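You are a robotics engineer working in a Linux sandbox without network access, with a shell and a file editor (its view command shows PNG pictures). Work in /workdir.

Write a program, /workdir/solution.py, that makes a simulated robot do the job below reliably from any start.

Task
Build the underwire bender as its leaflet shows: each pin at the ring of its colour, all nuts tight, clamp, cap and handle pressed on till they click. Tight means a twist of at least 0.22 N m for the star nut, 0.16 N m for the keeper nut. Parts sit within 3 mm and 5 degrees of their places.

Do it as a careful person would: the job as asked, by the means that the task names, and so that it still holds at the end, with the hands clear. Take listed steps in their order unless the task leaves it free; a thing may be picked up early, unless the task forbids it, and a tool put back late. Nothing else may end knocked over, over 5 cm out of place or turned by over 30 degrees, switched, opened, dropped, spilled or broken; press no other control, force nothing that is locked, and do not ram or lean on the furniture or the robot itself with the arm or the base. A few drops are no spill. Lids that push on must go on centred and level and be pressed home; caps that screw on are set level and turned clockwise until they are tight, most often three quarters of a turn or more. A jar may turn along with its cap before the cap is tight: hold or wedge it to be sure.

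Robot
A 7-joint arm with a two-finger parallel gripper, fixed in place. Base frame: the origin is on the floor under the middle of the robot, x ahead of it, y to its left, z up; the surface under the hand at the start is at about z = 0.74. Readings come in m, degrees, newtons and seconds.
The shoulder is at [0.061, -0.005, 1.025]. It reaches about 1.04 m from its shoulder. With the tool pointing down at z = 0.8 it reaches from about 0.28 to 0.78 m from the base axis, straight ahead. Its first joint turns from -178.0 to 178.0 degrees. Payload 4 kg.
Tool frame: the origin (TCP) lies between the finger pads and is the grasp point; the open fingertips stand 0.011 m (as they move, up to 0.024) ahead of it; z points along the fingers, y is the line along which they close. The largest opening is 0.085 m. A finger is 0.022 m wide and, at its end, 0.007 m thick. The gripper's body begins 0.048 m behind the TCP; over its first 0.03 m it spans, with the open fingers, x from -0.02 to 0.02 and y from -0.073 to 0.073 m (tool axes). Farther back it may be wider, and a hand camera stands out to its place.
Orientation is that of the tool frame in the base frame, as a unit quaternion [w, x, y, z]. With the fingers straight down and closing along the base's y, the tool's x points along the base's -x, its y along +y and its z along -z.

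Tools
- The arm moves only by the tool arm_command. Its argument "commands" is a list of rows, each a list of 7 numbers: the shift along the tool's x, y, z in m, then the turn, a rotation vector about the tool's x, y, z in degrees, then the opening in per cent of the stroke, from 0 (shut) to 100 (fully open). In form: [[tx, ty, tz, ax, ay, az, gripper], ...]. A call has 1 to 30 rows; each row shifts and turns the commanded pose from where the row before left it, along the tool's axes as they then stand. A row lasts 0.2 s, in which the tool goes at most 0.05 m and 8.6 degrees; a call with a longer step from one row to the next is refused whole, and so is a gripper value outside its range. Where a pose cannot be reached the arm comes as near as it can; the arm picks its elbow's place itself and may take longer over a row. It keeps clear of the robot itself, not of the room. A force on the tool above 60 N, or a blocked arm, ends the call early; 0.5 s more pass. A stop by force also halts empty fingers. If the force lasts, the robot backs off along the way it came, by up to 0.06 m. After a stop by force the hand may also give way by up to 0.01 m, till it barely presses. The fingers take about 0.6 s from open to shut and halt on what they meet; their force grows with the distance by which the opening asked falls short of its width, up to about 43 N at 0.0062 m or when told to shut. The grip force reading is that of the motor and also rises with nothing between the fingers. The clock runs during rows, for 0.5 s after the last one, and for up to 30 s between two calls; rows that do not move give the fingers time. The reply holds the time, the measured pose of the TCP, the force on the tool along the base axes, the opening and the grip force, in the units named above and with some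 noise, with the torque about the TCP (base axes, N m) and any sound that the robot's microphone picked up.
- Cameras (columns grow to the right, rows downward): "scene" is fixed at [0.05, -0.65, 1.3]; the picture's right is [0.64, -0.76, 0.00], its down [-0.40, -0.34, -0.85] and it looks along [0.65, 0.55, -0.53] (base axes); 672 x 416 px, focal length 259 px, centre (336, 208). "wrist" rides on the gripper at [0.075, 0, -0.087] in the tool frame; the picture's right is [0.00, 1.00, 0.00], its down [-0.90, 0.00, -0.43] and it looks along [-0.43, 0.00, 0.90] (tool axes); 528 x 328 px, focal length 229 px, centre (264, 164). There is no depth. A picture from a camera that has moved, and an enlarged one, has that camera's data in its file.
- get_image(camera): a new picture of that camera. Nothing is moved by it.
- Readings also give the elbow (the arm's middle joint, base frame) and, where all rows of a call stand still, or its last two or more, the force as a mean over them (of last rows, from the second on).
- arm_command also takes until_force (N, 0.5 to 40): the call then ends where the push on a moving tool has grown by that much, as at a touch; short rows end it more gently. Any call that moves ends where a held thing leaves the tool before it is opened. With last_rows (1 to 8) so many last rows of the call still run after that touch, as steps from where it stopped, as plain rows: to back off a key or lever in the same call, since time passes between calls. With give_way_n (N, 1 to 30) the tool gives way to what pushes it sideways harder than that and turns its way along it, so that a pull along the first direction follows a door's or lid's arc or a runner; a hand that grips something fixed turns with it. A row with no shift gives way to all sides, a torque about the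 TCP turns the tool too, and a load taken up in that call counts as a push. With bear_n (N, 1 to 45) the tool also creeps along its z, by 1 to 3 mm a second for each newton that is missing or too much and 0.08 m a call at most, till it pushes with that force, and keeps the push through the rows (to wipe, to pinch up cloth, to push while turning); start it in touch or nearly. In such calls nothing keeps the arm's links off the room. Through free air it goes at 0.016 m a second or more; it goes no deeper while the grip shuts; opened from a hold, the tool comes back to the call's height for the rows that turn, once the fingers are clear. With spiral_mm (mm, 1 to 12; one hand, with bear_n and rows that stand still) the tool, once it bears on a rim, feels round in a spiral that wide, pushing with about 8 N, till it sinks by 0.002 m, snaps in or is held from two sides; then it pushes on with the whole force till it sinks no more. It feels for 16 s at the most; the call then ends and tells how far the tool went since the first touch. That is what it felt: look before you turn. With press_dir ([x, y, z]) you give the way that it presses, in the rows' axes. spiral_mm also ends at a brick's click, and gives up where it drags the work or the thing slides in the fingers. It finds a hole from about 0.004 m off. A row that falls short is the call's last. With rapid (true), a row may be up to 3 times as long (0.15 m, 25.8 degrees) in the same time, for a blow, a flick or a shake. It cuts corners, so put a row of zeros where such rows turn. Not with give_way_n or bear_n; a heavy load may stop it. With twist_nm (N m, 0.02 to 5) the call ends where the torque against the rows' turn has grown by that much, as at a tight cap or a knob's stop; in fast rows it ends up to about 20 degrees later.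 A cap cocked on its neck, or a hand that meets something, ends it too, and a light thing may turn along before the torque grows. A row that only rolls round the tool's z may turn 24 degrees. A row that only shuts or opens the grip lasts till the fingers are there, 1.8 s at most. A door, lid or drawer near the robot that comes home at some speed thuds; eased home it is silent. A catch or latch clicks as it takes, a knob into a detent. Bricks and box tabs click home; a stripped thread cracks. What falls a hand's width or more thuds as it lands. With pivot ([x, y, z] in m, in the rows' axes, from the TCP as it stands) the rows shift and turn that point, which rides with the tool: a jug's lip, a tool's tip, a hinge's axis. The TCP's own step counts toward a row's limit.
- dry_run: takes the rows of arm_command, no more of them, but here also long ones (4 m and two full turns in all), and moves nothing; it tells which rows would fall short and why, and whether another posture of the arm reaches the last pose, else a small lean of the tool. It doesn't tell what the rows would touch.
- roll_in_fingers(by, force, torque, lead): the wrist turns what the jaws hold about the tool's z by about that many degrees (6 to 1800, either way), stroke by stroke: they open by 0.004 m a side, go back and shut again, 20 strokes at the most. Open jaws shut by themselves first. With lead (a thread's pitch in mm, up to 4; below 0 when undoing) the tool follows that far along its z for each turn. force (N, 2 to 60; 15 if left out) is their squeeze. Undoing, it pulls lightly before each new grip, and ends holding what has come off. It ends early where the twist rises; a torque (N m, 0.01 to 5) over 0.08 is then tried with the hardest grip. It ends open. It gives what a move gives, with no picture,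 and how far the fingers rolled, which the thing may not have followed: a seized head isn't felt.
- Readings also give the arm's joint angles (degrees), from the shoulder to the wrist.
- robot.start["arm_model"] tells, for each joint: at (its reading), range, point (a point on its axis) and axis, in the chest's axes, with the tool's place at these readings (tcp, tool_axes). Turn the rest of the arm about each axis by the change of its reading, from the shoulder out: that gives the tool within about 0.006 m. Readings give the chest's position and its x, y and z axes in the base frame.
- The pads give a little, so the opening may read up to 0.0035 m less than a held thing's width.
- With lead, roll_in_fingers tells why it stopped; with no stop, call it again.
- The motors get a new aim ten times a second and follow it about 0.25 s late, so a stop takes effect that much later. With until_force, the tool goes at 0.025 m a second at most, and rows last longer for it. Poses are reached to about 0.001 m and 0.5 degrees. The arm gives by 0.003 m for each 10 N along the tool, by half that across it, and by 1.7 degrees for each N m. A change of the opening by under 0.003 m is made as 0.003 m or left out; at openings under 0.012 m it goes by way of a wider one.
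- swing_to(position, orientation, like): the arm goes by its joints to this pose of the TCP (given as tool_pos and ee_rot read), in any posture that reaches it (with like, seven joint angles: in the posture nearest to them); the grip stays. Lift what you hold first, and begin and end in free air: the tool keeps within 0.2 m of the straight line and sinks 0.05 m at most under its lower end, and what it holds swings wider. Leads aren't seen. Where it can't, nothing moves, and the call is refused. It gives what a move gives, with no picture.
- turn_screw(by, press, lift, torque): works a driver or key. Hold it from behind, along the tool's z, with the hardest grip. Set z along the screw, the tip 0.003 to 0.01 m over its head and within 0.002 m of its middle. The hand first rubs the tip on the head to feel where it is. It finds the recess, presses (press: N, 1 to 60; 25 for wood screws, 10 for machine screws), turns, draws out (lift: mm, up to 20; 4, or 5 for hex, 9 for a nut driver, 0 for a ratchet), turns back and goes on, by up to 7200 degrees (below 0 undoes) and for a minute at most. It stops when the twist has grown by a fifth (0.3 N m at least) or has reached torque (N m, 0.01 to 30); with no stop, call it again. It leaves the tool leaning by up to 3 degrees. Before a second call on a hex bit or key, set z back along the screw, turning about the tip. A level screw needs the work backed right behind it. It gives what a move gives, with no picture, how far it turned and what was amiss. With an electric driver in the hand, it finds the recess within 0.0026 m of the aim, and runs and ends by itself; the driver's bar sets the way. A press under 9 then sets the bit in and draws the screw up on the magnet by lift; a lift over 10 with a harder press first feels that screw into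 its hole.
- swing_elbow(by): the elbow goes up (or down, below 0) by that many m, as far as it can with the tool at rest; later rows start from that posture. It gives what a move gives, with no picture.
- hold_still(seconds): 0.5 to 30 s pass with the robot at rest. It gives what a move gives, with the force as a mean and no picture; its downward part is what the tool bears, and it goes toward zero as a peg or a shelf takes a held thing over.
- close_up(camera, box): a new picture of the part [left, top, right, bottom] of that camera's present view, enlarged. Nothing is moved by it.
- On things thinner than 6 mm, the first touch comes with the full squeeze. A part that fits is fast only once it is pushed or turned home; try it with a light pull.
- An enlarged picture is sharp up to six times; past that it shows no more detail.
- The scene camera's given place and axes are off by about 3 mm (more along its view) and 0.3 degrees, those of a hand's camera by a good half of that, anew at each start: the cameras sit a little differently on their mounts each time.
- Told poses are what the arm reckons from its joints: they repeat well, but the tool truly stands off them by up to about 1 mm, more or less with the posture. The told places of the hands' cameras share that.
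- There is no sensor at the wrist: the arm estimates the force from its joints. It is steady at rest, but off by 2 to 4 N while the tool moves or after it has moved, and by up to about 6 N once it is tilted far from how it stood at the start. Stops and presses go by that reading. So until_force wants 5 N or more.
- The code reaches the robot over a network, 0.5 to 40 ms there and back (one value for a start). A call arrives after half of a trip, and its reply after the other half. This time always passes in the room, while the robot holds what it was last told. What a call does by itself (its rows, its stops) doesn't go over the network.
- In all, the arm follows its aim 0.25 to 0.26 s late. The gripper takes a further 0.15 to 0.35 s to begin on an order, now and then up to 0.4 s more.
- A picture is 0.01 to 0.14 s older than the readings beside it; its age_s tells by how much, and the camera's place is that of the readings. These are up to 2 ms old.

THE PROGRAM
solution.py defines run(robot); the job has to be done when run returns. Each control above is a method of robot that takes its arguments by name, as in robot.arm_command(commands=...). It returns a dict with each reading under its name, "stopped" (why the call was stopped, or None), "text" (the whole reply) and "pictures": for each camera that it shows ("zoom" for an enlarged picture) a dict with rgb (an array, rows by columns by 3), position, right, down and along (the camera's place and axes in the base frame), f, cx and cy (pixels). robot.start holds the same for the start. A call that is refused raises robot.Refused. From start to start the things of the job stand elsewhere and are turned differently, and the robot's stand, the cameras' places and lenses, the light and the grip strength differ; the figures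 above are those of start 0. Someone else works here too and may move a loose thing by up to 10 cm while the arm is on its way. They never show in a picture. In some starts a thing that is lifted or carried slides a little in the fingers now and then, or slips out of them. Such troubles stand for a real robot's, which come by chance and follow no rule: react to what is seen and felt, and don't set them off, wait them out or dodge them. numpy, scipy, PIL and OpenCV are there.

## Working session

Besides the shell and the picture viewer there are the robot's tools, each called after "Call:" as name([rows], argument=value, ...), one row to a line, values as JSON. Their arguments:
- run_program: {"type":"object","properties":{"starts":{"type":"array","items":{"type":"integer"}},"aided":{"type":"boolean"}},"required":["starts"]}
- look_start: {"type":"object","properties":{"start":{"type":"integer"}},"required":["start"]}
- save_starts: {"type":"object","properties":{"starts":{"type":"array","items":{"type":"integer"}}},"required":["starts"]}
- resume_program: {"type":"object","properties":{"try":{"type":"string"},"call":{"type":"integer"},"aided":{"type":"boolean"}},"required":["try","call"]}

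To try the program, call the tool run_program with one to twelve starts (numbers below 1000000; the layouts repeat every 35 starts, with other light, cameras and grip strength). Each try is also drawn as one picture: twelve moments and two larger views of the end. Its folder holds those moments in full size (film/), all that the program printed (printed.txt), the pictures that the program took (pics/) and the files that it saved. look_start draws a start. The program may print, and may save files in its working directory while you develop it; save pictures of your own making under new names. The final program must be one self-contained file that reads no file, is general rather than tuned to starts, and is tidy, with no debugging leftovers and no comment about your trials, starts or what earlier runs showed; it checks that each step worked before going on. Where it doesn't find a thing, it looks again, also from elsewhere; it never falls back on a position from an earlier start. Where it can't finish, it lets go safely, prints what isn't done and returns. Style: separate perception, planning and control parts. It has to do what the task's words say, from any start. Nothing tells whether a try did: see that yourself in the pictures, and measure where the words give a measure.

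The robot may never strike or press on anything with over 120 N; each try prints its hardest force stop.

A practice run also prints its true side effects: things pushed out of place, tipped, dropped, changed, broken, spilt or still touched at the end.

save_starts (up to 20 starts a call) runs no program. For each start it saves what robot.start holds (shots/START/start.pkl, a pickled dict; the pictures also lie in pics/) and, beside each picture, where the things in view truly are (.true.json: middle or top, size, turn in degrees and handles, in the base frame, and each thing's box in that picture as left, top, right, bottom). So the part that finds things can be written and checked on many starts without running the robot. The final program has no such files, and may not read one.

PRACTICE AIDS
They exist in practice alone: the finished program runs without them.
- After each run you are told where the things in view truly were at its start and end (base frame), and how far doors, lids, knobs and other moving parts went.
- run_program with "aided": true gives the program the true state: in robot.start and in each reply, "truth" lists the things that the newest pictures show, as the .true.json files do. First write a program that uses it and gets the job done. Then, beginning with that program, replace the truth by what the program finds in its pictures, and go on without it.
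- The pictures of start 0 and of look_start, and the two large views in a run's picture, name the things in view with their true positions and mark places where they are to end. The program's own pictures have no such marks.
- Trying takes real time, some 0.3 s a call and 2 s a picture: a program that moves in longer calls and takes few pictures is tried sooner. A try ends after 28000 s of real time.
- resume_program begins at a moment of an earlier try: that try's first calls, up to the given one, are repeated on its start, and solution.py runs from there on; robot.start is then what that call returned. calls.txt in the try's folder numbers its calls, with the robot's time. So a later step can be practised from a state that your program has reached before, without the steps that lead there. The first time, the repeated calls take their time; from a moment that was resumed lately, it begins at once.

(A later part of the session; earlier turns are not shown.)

```bash
cd /workdir && cat src/g_control.py; grep -c "STEP FAILED" runs/031_*/log.txt
```

```text
# ======================================================================== control

class Arm:
    """The robot's controls, in terms of tool poses in the base frame."""
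    ROW_TURN, ROWS = 8.2, 30

    def __init__(self, robot):
        self.robot, self.reach = robot, Reach(robot.start)
        self.mount, self.opening, self.clicks = MOUNT, STROKE, 0
        self._read(robot.start)
        self.aim = self.pose
        picture = robot.start["pictures"]["wrist"]
        self.focal, self.frame_size = picture["f"], np.array(picture["rgb"].shape[1::-1], float)

    def _read(self, reply):
        w, x, y, z = reply["ee_rot"]
        self.pose = frame(reply["tool_pos"], Rotation.from_quat([x, y, z, w]).as_matrix())
        self.width, self.force, self.twist = reply["grip_width"], np.array(reply["force"]), reply["moment"][2]
        self.joints, self.stopped = reply["joint angles"], reply["stopped"]
        self.clicks += any(word in str(reply.get("heard")) for word in ("snap", "click"))

    def call(self, control, **arguments):
        try:
            reply = getattr(self.robot, control)(**arguments)
        except self.robot.Refused as refusal:
            raise Trouble(f"{control} was refused: {refusal}") from refusal
        if "tool_pos" in reply:
            self._read(reply)
        return reply

    @property
    def holding(self):
        return self.opening == 0.0 and self.width > 2.0 * MM

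    @property
    def row_shift(self):
        """The longest step; parts are carried gently."""
        return 0.025 if self.holding else 0.045

    def _row(self, shift=(0.0, 0.0, 0.0), rotation=(0.0, 0.0, 0.0)):
        return [float(value) for value in (*shift, *rotation, 100.0 * self.opening / STROKE)]

    def _rows(self, waypoints):
        """Rows through the waypoints, with the pose that each leads to; short hops are joined."""
        rows, at = [], self.aim
        for index, goal in enumerate(waypoints):
            if len(waypoints) > index + 1 and self._on_the_way(at, goal, waypoints[index + 1]):
                continue
            distance, angle = gap_between(at, goal)
            count = max(int(np.ceil(max(distance / self.row_shift, angle / self.ROW_TURN))), 1)
            shift = (goal[:3, 3] - at[:3, 3]) / count
            rotation = Rotation.from_matrix(at[:3, :3].T @ goal[:3, :3]).as_rotvec() / count
            for _ in range(count):
                row = self._row(at[:3, :3].T @ shift, np.degrees(rotation))
                at = frame(at[:3, 3] + shift, at[:3, :3] @ cv2.Rodrigues(rotation)[0])
                rows.append((row, at))
        return rows

    def _on_the_way(self, at, via, goal):
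        distance, angle = gap_between(at, goal)
        detour = gap_between(at, via)[0] + gap_between(via, goal)[0] - distance
        return distance < self.row_shift and angle < self.ROW_TURN and detour < 0.1 * MM

    def _off_aim(self, distance, angle):
        return np.any(np.greater(gap_between(self.aim, self.pose), (distance, angle)))

    def follow(self, waypoints, rest=0, **options):
        """Moves through the waypoints and rests for so many rows; tells whether it came to the end of them."""
        rows = self._rows(waypoints)
        rows += [(self._row(), rows[-1][1])] * rest
        for first in range(0, len(rows), self.ROWS):
            batch = rows[first:first + self.ROWS]
            reply = self.call("arm_command", commands=[row for row, _ in batch], **options)
            self.aim = batch[-1][1]
            if not self.stopped and any(key.startswith("out of reach") for key in reply) and self._off_aim(3.0 * MM, 2.0):
                self.stopped = "out of reach"
            if self.stopped:
                self.aim = self.pose
                return False
        return True

    def glide(self, waypoints, rest=3):
        """A move through free air, after which the reckoned aim is trimmed to the readings."""
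        went = self.follow(waypoints, rest)
        if went and self._off_aim(8.0 * MM, 5.0):
            self.call("hold_still", seconds=1.0)
        arrived = went and not self._off_aim(8.0 * MM, 5.0)
        if not arrived or (rest and self._off_aim(1.2 * MM, 0.8)):
            self.aim = self.pose
        if not arrived:
            raise Trouble(f"a free move fell short ({self.stopped or 'it lags'})")

    def rise(self, height):
        self.glide([shifted(self.aim, height * UP)], rest=0)

    def trim(self, goal):
        """Takes out the small level offset that a move leaves."""
        for _ in range(3):
            offset = (goal[:3, 3] - self.pose[:3, 3]) * (1.0, 1.0, 0.0)
            if np.linalg.norm(offset) < 0.35 * MM:
                return
            self.glide([shifted(self.aim, offset)], rest=2)

    def feel_down(self, z, force):
        """Goes straight down to a height or till it touches; gives how far above that height it ends."""
        self.follow([shifted(self.aim, (z - self.pose[2, 3]) * UP)], until_force=force)
        return self.pose[2, 3] - z

    def spiral(self, width):
        """Feels round for a hole, bearing straight down."""
        down = [float(value) for value in -self.pose[2, :3]]
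        self.call("arm_command", commands=[self._row()] * 5, bear_n=10.0, spiral_mm=width / MM, press_dir=down)
        self.aim = self.pose

    def push_till_click(self, most):
        """Bears down harder and harder, till something clicks or up to that force, and eases off."""
        before, idle = self.clicks, self.force[2]
        for _ in range(20):
            went = self.follow([shifted(self.aim, -2.2 * MM * UP)], rest=2)
            if not went or self.clicks > before or self.force[2] - min(idle, 3.0) > most:
                break
        self.follow([shifted(self.aim, (self.pose[2, 3] + 2.0 * MM - self.aim[2, 3]) * UP)], rest=1)

    def roll(self, degrees, lead, torque):
        """Turns a nut stroke by stroke and ends open; tells whether the torque was reached."""
        self.call("roll_in_fingers", by=float(degrees), lead=lead, torque=torque)
        self.aim, self.opening = self.pose, self.width
        return "rose to the torque" in str(self.stopped)

    def _twist_after(self, degrees):
        """Turns about the tool's axis and gives the mean of a few readings of the torque about the vertical."""
        self.follow([self.aim @ flat(0.0, 0.0, 0.0, degrees)], rest=2)
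        return np.mean([self.twist] + [self.call("hold_still", seconds=0.5)["moment"][2] for _ in range(2)])

    def wring(self, least, most):
        """A last, slow stroke on a nut with the hardest grip, till the fingers slip or the torque is the most allowed.

        Tells whether the torque rose over the least; it is measured against a stroke with open fingers.
        """
        opening, peak = self.opening, 0.0
        self.glide([self.aim @ flat(0.0, 0.0, 0.0, -60.0)], rest=0)
        idle = np.mean([self._twist_after(5.0) for _ in range(3)])
        self.grip(0.0)
        for _ in range(10):
            twist = self._twist_after(5.0) - idle
            peak = max(peak, twist)
            if peak > most or (peak > 1.4 * least and twist < peak - least):
                break
        self.grip(opening)
        return peak > least

    def grip(self, opening):
        self.opening = float(np.clip(opening, 0.0, STROKE))
        self.call("arm_command", commands=[self._row()])

    def unwind(self):
        """Turns the last joint back to the middle of its range."""
        self.glide([self.aim @ flat(0.0, 0.0, 0.0, share * self.joints[6]) for share in (0.25, 0.5, 0.75, 1.0)], rest=0)

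    def ease_posture(self, bench_origin):
        """Brings the elbow up and the wrist back to where the planner takes them to be."""
        _, shoulder, swivel, _, forearm, wrist, hand = self.joints
        if shoulder < -10.0 or abs(swivel) > 60.0 or abs(forearm) > 140.0 or wrist < 0.0 or abs(hand) > 168.0:
            self.stand_by(self.reach.bearing(bench_origin[:3, 3]), bench_origin[2, 3])
        elif abs(swivel) > 20.0:
            self.call("swing_elbow", by=0.3)

    def stand_by(self, bearing, floor):
        """Goes up and takes an easy posture, looking down from high over the bench."""
        place = self.reach.shoulder + turn("z", bearing) @ (0.42, 0.0, 0.0)
        pose = frame((*place[:2], floor + 0.36), tool_rotation(bearing, CAMERA_TILT))
        self.follow([shifted(self.aim, max(pose[2, 3] - self.aim[2, 3], 0.0) * UP)])
        x, y, z, w = Rotation.from_matrix(pose[:3, :3]).as_quat().tolist()
        self.call("swing_to", position=pose[:3, 3].tolist(), orientation=[w, x, y, z],
                  like=self.reach.joints([pose])[0].tolist())
        self.aim = self.pose

    def look(self, point=None, span=None):
        """A wrist picture; with a point and a span (m), enlarged to show that much around it."""
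        zoom, size = 1.0, self.frame_size
        if span is not None:
            local = carry(inverse(self.pose @ self.mount), point)
            zoom = float(np.clip(size[1] * local[2] / (self.focal * span), 1.0, 6.0))
        if zoom > 1.1:
            half = size / zoom / 2.0
            middle = np.clip(size / 2.0 + self.focal * local[:2] / local[2], half, size - half)
            picture = self.call("close_up", camera="wrist", box=[*(middle - half).tolist(), *(middle + half).tolist()])
            return View(picture["pictures"]["zoom"], self.pose, self.mount, self.width)
        return View(self.call("get_image", camera="wrist")["pictures"]["wrist"], self.pose, self.mount, self.width)
runs/031_start110/log.txt:0
runs/031_start111/log.txt:1
runs/031_start113/log.txt:1
runs/031_start114/log.txt:0
runs/031_start115/log.txt:0
runs/031_start118/log.txt:1
runs/031_start120/log.txt:0
runs/031_start124/log.txt:0
```

```bash
cd /workdir && cat src/d_scene.py
```

```text
CLOSE_SLACK = 2.0       # gloss makes colours less sure from close by


def tint_of(rgb, white):
    """Lightness, redness and yellowness of colours, against the colour of the bench."""
    tones = np.sqrt((rgb + 4.0) / (np.asarray(white, np.float32) + 4.0))
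    red, green, blue = tones[..., 0], tones[..., 1], tones[..., 2]
    lightness = (red + green + blue) / 3.0
    return np.stack([lightness, (red - green) / (lightness + 0.3), ((red + green) / 2.0 - blue) / (lightness + 0.3)], -1)


def likeness(tints, wanted, slack=1.0):
    """From 0 to 1: how well colours match an entry of TINTS, whose leeways the slack widens.

    Dark things take on some of the hue of what they mirror.
    """
    lightness, leeway, *hue = wanted
    hue_leeway = 0.009 + 0.25 * np.hypot(*hue) + 0.25 * max(0.64 - lightness, 0.0)
    misfit = ((tints[..., 0] - lightness) / leeway) ** 2 + ((tints[..., 1:] - hue) ** 2).sum(-1) / hue_leeway ** 2
    return np.exp(-0.5 * misfit / slack ** 2).astype(np.float32)


def bare(tints):
    """1 for the colours of the bench top and of the tape on it, in light or shade."""
    plain = (np.hypot(tints[..., 1], tints[..., 2]) < 0.035) & (tints[..., 0] > 0.62)
    return (plain | (likeness(tints, TAPE_TINT) > 0.3)).astype(np.float32)


def bench_colour(views, plate):
    """The usual colour of the bench top round the plate."""
    x, y = np.mgrid[-0.4:0.4:0.01, -0.2:0.1:0.01].reshape(2, -1)
    points = np.column_stack([x, y, np.full(len(x), -PLATE_THICKNESS)])
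    points = carry(plate, points[((points < PLATE.box[0] - 0.02) | (points > PLATE.box[1] + 0.02))[:, :2].any(1)])
    return np.median(np.vstack([sample(view.rgb, view.project(points[view.shows(points)])) for view in views]), 0)


def colour_support(views, white, name, pose, slack):
    """How well the visible surface of a part at that pose has the part's colour."""
    shape, found = SHAPES[name], []
    for view in views:
        points = shape.spots[~shape.blocks(shape.spots, carry(inverse(pose), view.eye), 0.8 * MM)]
        points = carry(pose, points)
        pixels = view.project(points[view.shows(points)])
        found.append(likeness(tint_of(sample(view.smooth, pixels), white), TINTS[name], slack))
    found = np.concatenate(found)
    return float(found.sum() / (len(found) + 10.0))


def attitudes(name, tumbled):
    """Poses in which a thing may rest on a level floor, with its middle over the origin; a stop pin may stand in a hole."""
    shape, rotations = SHAPES[name], [np.eye(3)]
    if name == "leaflet":
        return [frame(3.5 * MM * UP, turn("x", 90.0 - LEAFLET_LEAN))]
    if shape.is_round and (tumbled or shape.size[2] > 2.0 * shape.size[0]):
        rotations.append(turn("y", 90.0))
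    if tumbled and name not in REVERSIBLE:
        rotations += [turn("y", lean) for lean in (180.0, *TIPPED_LEANS.get(name, ()))]
    poses = [frame(-(rotation @ shape.middle), rotation) for rotation in rotations]
    poses = [shifted(pose, (0.2 * MM - carry(pose, shape.surface)[:, 2].min()) * UP) for pose in poses]
    return poses * tumbled + [frame(-SHANK_LENGTH * UP)] if name in STOP_PINS else poses


def resting_freedom(shape, pose, spread):
    """How a resting part's pose may differ from a guess: level things stay level, lying ones may lean."""
    if shape.is_round and abs(pose[2, 2]) > 0.9:
        return on_bench(spread, 0.0, 0.6 * MM)
    if shape.is_round:
        return on_bench(spread, 6.0, spread) + freedoms(turns=[8.0 * unit(np.cross(pose[:3, 2], UP))])
    return on_bench(spread, 4.0, 0.6 * MM)


def leaning(shape, pose):
    """Poses in which a resting thing is raised at one side, with its lowest point as low as before."""
    lying = shape.is_round and abs(pose[2, 2]) < 0.5
    axes = [unit(np.cross(pose[:3, 2], UP))] if lying else [pose[:3, 0], pose[:3, 1]]
    floor = carry(pose, shape.surface)[:, 2].min()
    poses = [nudged(pose, np.array([0.0, 0.0, 0.0, *(slope * axis)]), carry(pose, shape.middle))
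             for axis in axes for slope in np.radians([-40.0, -25.0, -12.0, 12.0, 25.0, 40.0])]
    return [shifted(tipped, (floor - carry(tipped, shape.surface)[:, 2].min()) * UP) for tipped in poses]


def plan_outline(shape, rest, step):
    """Points and tangents of the edges that a resting thing shows from above, at their commonest height."""
    points, tangents = shape.edges(carry(inverse(rest), 10.0 * UP), step)
    points, tangents = carry(rest, points), tangents @ rest[:3, :3].T
    beside = cKDTree(points[:, :2]).query_ball_point(points[:, :2], 1.5 * MM + step)
    topmost = np.array([points[others, 2].max() for others in beside]) < points[:, 2] + 3.0 * MM
    near = (np.abs(points[:, 2, None] - points[:, 2]) < 3.0 * MM) & topmost & (points[:, 2] < points[:, 2].min() + 0.1)
    main = near[near.sum(1).argmax()]
    return points[main], tangents[main]


@dataclass(eq=False)
class Sighting:
    score: float
    name: str
    pose: np.ndarray

    @property
    def middle(self):
        return carry(self.pose, SHAPES[self.name].middle)


def rate(views, white, name, pose, freedom=None, reach=3.0, slack=1.0):
    """A guess fitted to the pictures and rated by its edges and its colour; bright metal on its side may mirror any colour."""
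    shape = SHAPES[name]
    views = [view for view in views if view.shows(carry(pose, shape.spots[:20])).any()]
    if not views:
        return Sighting(0.0, name, pose)
    pose = align(views, shape, pose, freedom or resting_freedom(shape, pose, 3.0 * MM), reach)
    mirrored = MIRRORING.get(name, 0.0) * (abs(pose[2, 2]) < 0.9)
    colour = mirrored + (1.0 - mirrored) * colour_support(views, white, name, pose, slack)
    return Sighting(edge_support(views, shape, pose) * colour ** 0.5, name, pose)


def refine(view, white, name, pose):
    """A resting part's pose from a close picture; it may have rolled or turned a little."""
    def best(shifts, yaws):
        guesses = [nudged(pose, np.array([x, y, 0.0, 0.0, 0.0, np.radians(yaw)]), carry(pose, SHAPES[name].middle))
                   for x in shifts for y in shifts for yaw in yaws]
        return max((rate([view], white, name, guess, on_bench(3.0 * MM, 3.0, 0.4 * MM), 10.0, CLOSE_SLACK) for guess in guesses),
                   key=lambda seen: seen.score)

    seen = best([0.0], [0.0])
    return seen if seen.score > 0.6 else best((0.0, -4.0 * MM, 4.0 * MM), (0.0, -8.0, 8.0) if abs(pose[2, 2]) < 0.9 else [0.0])


class Finder:
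    """Looks for things of known shape and colour in a few views of a patch of the bench."""

    def __init__(self, views, bench, low, high, close=False):
        self.views, self.bench, self.close = views, bench, close
        self.charts = [Chart(bench.origin, low, high, cell / (1 + close)) for cell in (1.5 * MM, 3.0 * MM)]
        self.tints = [tint_of(view.smooth, bench.white) for view in views]
        self.slack, self.known = CLOSE_SLACK if close else 1.0, {}

    def colour(self, chart, test, level):
        """From 0 to 1 for each cell: whether all views pass a test of their tints at that height."""
        layers = (chart.lay(view, np.log1p(8.0 * test(tints)), level) for view, tints in zip(self.views, self.tints))
        return np.expm1(chart.merge(self.views, layers, level, 0.001)) / 8.0

    def _guesses(self, name, rest, floor, count, tumbled):
        """Poses at which the outline and the colour of a thing seen from above match best; if it tumbled, the outline counts more."""
        shape, rest = SHAPES[name], shifted(rest, floor * UP)
        chart = self.charts[int(shape.size.max() > 0.06)]
        room = self.bench.room(chart, floor)
        if not room.any():
            return []
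        chart = chart.around(room, 0.03 + shape.size.max() / 2.0) if floor else chart
        points, tangents = plan_outline(shape, rest, chart.cell / 2.0)
        level, body = points[:, 2].mean(), carry(rest, shape.spots)
        grain = chart.grain(self.views, level)
        colour = self.colour(chart, lambda tints: likeness(tints, TINTS[name], self.slack), level - 2.0 * MM)
        turns = 1 if shape.is_round and abs(rest[2, 2]) > 0.9 else int(4.5 * np.abs(points[:, :2]).max() / chart.cell)
        best, yaws = np.zeros(chart.size[::-1], np.float32), np.zeros(chart.size[::-1], np.float32)
        for yaw in np.arange(turns) * 360.0 / turns:
            rotation = turn("z", yaw)
            outline = answer(grain, stencil(points @ rotation.T, tangents @ rotation.T, chart.cell))
            patch = np.maximum(cv2.filter2D(colour, -1, footprint(body @ rotation.T, chart.cell)), 0.0)
            score = (0.02 + outline) * (0.15 + patch) if tumbled else (0.1 + outline) * (0.05 + patch)
            yaws[score > best] = yaw
            best = np.maximum(best, score)
        leeway = int(max(0.2 * shape.size.max() * bool(floor), 3.0 * MM) / chart.cell)
        best *= ndimage.binary_dilation(self.bench.room(chart, floor), iterations=leeway)
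        return [frame(chart.points(cell), chart.origin[:3, :3] @ turn("z", yaws[cell[::-1]])) @ rest
                for cell in peaks(best, count, 5)]

    def _rate(self, name, pose, freedom):
        """A fitted guess; it counts in full only if it is well in sight in more than one view."""
        seen = rate(self.views, self.bench.white, name, pose, freedom, 8.0 if self.close else 3.0, self.slack)
        spots = carry(seen.pose, SHAPES[name].spots[:40])
        seen.score *= min(sum(view.shows(spots).mean() for view in self.views) / 1.5, 1.0)
        return seen

    def _resting(self, name, floor, tumbled):
        """Sightings of a thing that rests squarely at that height over the bench."""
        shape, rise = SHAPES[name], freedoms([3.0 * MM * UP] * (tumbled and floor not in (0.0, PLATE_THICKNESS)))
        count = 2 if self.close or rise else 12 if name in LOOK_ALIKES + ("leaflet",) else 5
        guesses = [guess for rest in attitudes(name, tumbled) for guess in self._guesses(name, rest, floor, count, tumbled)]
        guesses += [nudged(guess, np.array([0.0, 0.0, 0.0, 0.0, 0.0, np.pi]), carry(guess, shape.middle))
                    for guess in guesses if abs(guess[2, 2]) < 0.3 and name not in REVERSIBLE]
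        return [self._rate(name, guess, resting_freedom(shape, guess, 3.0 * MM) + rise) for guess in guesses]

    def _tipped(self, sighting):
        """The sighting, or a clearly better one nearby in which the thing leans on something."""
        shape, best, chance = SHAPES[sighting.name], sighting, np.random.default_rng(0)
        swings = np.minimum(np.degrees(16.0 * MM / np.maximum(np.roll(shape.size, 1), np.roll(shape.size, 2))), 25.0)

        def freedom(pose):
            return np.array(freedoms(3.0 * MM * np.eye(3), (pose[:3, :3] * swings).T))

        def better(guess):
            return max(best, self._rate(best.name, guess, list(0.7 * freedom(guess))), key=lambda seen: seen.score)

        for guess in leaning(shape, sighting.pose):
            best = better(guess)
        for scale in np.geomspace(1.0, 0.3, 36):
            best = better(nudged(best.pose, scale * chance.normal(size=6) @ freedom(best.pose), best.middle))
        return best if best.score > 1.08 * sighting.score else sighting

    def _toppled(self, sighting):
        """Sightings of a round thing at the same place, on its side and turned every way."""
        name, shape = sighting.name, SHAPES[sighting.name]
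        floor = max(carry(sighting.pose, shape.surface)[:, 2].min(), self.bench.z)
        guesses = [flat(*sighting.middle[:2], floor, yaw) @ rest
                   for rest in attitudes(name, True) if abs(rest[2, 2]) < 0.9 for yaw in range(0, 360, 30)]
        return [self._rate(name, guess, resting_freedom(shape, guess, 3.0 * MM)) for guess in guesses]

    def _likeliest(self, sightings, count):
        """The best sightings, each at another place."""
        chosen = []
        for seen in sorted(sightings, key=lambda seen: -0.1 * seen.score - self.bench.plausible(seen)):
            if len(chosen) < count and all(np.linalg.norm(seen.middle - other.middle) > 10.0 * MM for other in chosen):
                chosen.append(seen)
        return chosen

    def sightings(self, name, tumbled, hint=None):
        """Where a thing may be: as the kit is laid out or, if it may have tumbled, anyhow and on anything."""
        if name not in self.known:
            floors = (0.0, *LEDGES) if tumbled else (RACK_HEIGHT * (name in STOP_PINS),)
            found = [seen for floor in floors for seen in self._resting(name, floor, tumbled)]
            if hint is not None:
                found.append(self._rate(name, hint, on_bench(3.0 * MM, 3.0, 2.0 * MM)))
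            if tumbled and SHAPES[name].is_round:
                found += [other for seen in self._likeliest(found, 1 if self.close else 4) for other in self._toppled(seen)]
            tippable = [seen for seen in found if name in PINCHES and (tumbled or abs(seen.pose[2, 2]) < 0.3)]
            self.known[name] = found + [self._tipped(seen) for seen in self._likeliest(tippable, 1 + tumbled)]
        return self.known[name]

    def rule_out(self, name, place):
        self.known[name] = [seen for seen in self.known[name] if np.linalg.norm((seen.middle - place)[:2]) > 12.0 * MM]

    def bench_top(self):
        """Corners of the area that has the bench's colour."""
        chart = self.charts[1]
        plain = ndimage.binary_opening(self.colour(chart, bare, 0.0) > 0.5, iterations=2)
        return chart.points(cv2.convexHull(np.argwhere(plain)[:, ::-1].astype(np.int32))[:, 0])

    def clutter(self):
        """Points on whatever stands on the bench and is none of the known things.

        A column is solid up to the height at which some view sees past it, to the bench or to a known thing.
        """
        chart, behind = self.charts[1], []
        for view, tints in zip(self.views, self.tints):
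            mask = bare(tints)
            for points in (part.points for part in self.bench.located()):
                points = points[carry(inverse(view.pose), points)[:, 2] > 0.02]
                if len(points):
                    outline = cv2.convexHull(np.round(view.project(points)).astype(np.int32))
                    cv2.fillConvexPoly(mask, outline, 1.0)
                    cv2.polylines(mask, [outline], True, 1.0, 7)
            behind.append(cv2.medianBlur(mask, 5) * view.clear)
        solid = ndimage.binary_erosion(self.bench.room(chart, 0.0), iterations=2, border_value=1)
        found = []
        for level in np.arange(4.0 * MM, 0.15, 5.0 * MM):
            seen = sum(chart.lay(view, view.clear, level) > 0.99 for view in self.views)
            free = sum(chart.lay(view, mask, level) > 0.5 for view, mask in zip(self.views, behind))
            above = solid & (free == 0) & (seen > 0)
            shell = solid & ~ndimage.binary_erosion(above) if found else above & False
            found.append(chart.points(np.argwhere(shell)[:, ::-1], level - 5.0 * MM))
            solid = above
        tall = np.argwhere(solid)[:, ::-1]
        return np.vstack(found + [chart.points(tall, level) for level in np.arange(0.145, 0.25, 0.02)])


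class Bench:
    """What is known of the bench and of the things on it."""
    SURE = 0.28

    def __init__(self, plate):
        self.base = Part("base plate", plate, seated=True)
        self.parts = [self.base, Part("leaflet"), Part("pin rack")] + [Part(step.name) for step in STEPS]
        self.white, self.top, self.rings = None, None, {}
        self.clutter, self.mistakes = np.empty((0, 3)), []

    @property
    def plate(self):
        return self.base.pose

    @property
    def origin(self):
        return shifted(self.plate, -PLATE_THICKNESS * UP)

    @property
    def z(self):
        return self.origin[2, 3]

    def located(self):
        return [part for part in self.parts if part.pose is not None]

    def loose(self, name):
        return [part for part in self.parts if part.name == name and not part.seated]

    def seated(self, name):
        return next(part for part in self.parts if part.name == name and part.seated)

    def seat(self, step):
        """The pose in which a step's part belongs."""
        base = self.plate if step.carrier is None else self.seated(step.carrier).pose
        return base @ frame((np.array(step.seat) + (*self.rings.get(step.name, (0.0, 0.0)), 0.0)) * MM)

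    def obstacles(self, without=None):
        return np.vstack([self.clutter, *[part.points for part in self.located() if part is not without]])

    def room(self, chart, floor):
        """The cells of a chart at which a thing could rest at about that height: on the bench top or on a known thing."""
        room = np.zeros(chart.size[::-1], np.uint8)
        if floor == 0.0:
            chart.fill(room, self.top, 1)
        for part in self.located():
            points = part.points
            if floor and part.name == "leaflet":
                continue
            if floor:
                points = points[np.abs(points[:, 2] - self.z - floor) < 5.5 * MM]
                points = points[~part.shape.contains(carry(inverse(part.pose), points + 3.0 * MM * UP), 0.0)]
            if len(points):
                chart.fill(room, points, int(floor > 0.0))
        return room > 0

    def screen(self, view, without=None):
        """Tells a view which known things may hide others."""
        view.screens[1:] = [(part.shape, part.pose) for part in self.located() if part is not without]
        return view

    def account_for(self, view):
        """Tells a view which of its edges belong to known things or to print, so that they do not pass for a lost part."""
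        self.screen(view)
        known = np.zeros(view.novelty.shape, np.uint8)
        rim, _ = along(np.vstack([self.top, self.top[:1]])[:, :2], self.z, 2.0 * MM)
        marks = [(rim[view.shows(rim)], 4.0 * MM)]
        for part in self.located():
            marks.append((carry(part.pose, visible_edges(view, part.shape, part.pose, 2.5)[0]), 1.0 * MM))
            if part.name in PRINT:
                points = carry(part.pose, PRINT[part.name][0] * MM)
                marks.append((points[view.shows(points)], PRINT[part.name][1] * MM))
        for points, radius in marks:
            for pixel, point in zip(np.round(view.project(points)).astype(int).tolist(), points):
                cv2.circle(known, pixel, int(max(radius / view.pixel_size(point), 1.0) + 0.5), 1, -1)
        view.novelty = 1.0 - 0.85 * known.astype(np.float32)
        return view

    def _bears(self, sighting):
        """Whether a part rests on the bench or the plate, not sunk into them, or else is balanced on other things."""
        points = carry(sighting.pose, SHAPES[sighting.name].surface[::3])
        in_plate = sighting.name not in PINS and PLATE.contains(carry(inverse(self.plate), points), 4.0 * MM).any()
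        if in_plate or points[:, 2].min() < self.z - 6.0 * MM:
            return False
        under = points - 5.0 * MM * UP
        feet = np.vstack([under[other.shape.contains(carry(inverse(other.pose), under), 0.0)]
                          for other in self.located() if other.name != "leaflet"])
        if under[:, 2].min() < self.z + 2.0 * MM or np.any(feet[:, 2] < self.plate[2, 3]):
            return True
        return len(feet) > 0 and inset(cv2.convexHull(feet[:, :2].astype(np.float32))[:, 0], sighting.middle) > -4.0 * MM

    def plausible(self, sighting):
        """A sighting's score, lowered where the thing is unlikely to be; 0 off the bench, in the air or inside a known thing."""
        middle, points = sighting.middle, carry(sighting.pose, SHAPES[sighting.name].spots)
        if sighting.name in PINCHES and (inset(self.top, middle) < 0.0 or not self._bears(sighting)):
            return 0.0
        for other in self.located():
            inside = other.shape.contains(carry(inverse(other.pose), points), MM)
            if inside.mean() > 0.15 or np.linalg.norm(other.middle - middle) < 10.0 * MM:
                return 0.0
        doubts = sum(name == sighting.name and np.linalg.norm(place - middle) < 8.0 * MM for name, place in self.mistakes)
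        was_found = all(part.last_seen is not None for part in self.loose(sighting.name) if part.pose is None)
        doubts += was_found and np.any(np.linalg.norm(self.clutter - middle, axis=1) < 10.0 * MM)
        reach = np.interp(carry(inverse(self.plate), middle)[0], (-0.53, -0.46, 0.42, 0.47), (0.6, 1.0, 1.0, 0.6))
        return sighting.score * reach * 0.7 ** doubts

    def find_missing(self, finder, tumbled):
        """Looks for all things whose place is unknown, the most striking ones first."""
        for names in [[name] for name in TINTS if name not in LOOK_ALIKES] + [LOOK_ALIKES]:
            missing = [part for part in self.parts if part.name in names and part.pose is None]
            for view in finder.views:
                self.screen(view)
            found = [seen for name in sorted({part.name for part in missing})
                     for seen in finder.sightings(name, tumbled and name in PINCHES)]
            while missing:
                found = [sighting for sighting in found if any(part.name == sighting.name for part in missing)]
                best = max(found, key=self.plausible, default=None)
                if best is None or self.plausible(best) < self.SURE:
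                    break
                part = next(part for part in missing if part.name == best.name)
                part.pose, part.doubtful = best.pose, tumbled or 10.0 < abs(lean_of(best.pose) - 90.0) < 80.0
                missing.remove(part)
                if len(self.clutter):
                    self.clutter = self.clutter[cKDTree(part.points[:, :2]).query(self.clutter[:, :2])[0] > 12.0 * MM]

    def recheck(self, views):
        """Forgets the place of each loose thing that the views should show there and don't."""
        for part in self.located():
            if part.seated or part.name == "leaflet":
                continue
            spots = carry(part.pose, part.shape.spots[:40])
            showing = [view for view in views if self.screen(view, part).shows(spots).mean() > 0.8
                       and unit(view.eye - part.middle)[2] > 0.75]
            if len(showing) > 1:
                seen = rate(showing, self.white, part.name, part.pose, slack=1.5)
                part.last_seen, part.pose = part.middle, seen.pose if seen.score > self.SURE else None

    def find_rings(self, views):
        """Notes at which of the plate's holes the ring of each stop pin's colour is painted."""
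        redness = []
        for hole in STOP_HOLES:
            points = carry(self.plate, np.column_stack([arc(*hole, 7.5), np.zeros(49)]) * MM)
            colours = [sample(view.smooth, view.project(points[view.shows(points)])) for view in views]
            redness.append(np.median(tint_of(np.vstack(colours), self.white)[:, 1]))
        for name in STOP_PINS:
            match = np.array(redness) / TINTS[name][2]
            if match.max() < 0.4:
                raise Trouble(f"the ring for the {name} is not in sight")
            self.rings[name] = STOP_HOLES[match.argmax()]


def fit_hold(view, shape, hold):
    """A held part's pose in the tool frame, which may have slid along the pads, and how well the picture bears it out."""
    x, y, z = view.tool[:3, :3].T

    def fitted(guess, slide):
        pose = view.tool @ guess
        turns = [3.0 * y, 0.5 * x] + [2.0 * pose[:3, 2]] * (not shape.is_round)
        pose = align([view], shape, pose, freedoms([2.0 * MM * x, 0.7 * MM * y, slide * z], turns), 6.0)
        return inverse(view.tool) @ pose, edge_support([view], shape, pose)

    steady, free = fitted(hold, 0.1 * MM), fitted(hold, 2.0 * MM)
    if steady[1] < 0.55:
        slides = itertools.product(np.arange(-6.0, 7.0, 3.0) * MM, np.arange(-3.0, 10.0, 3.0) * MM, np.radians([-10.0, 0.0, 10.0]))
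        guesses = [nudged(hold, np.array([dx, 0.0, dz, 0.0, tilt, 0.0]), fingertip(view.opening) * UP) for dx, dz, tilt in slides]
        free = max([free] + [fitted(guess, 2.0 * MM) for guess in guesses], key=lambda fit: fit[1])
    slid = np.linalg.norm(carry(free[0], shape.middle) - carry(steady[0], shape.middle)) > 1.6 * MM
    return free if slid and free[1] > steady[1] + 0.03 else steady
```

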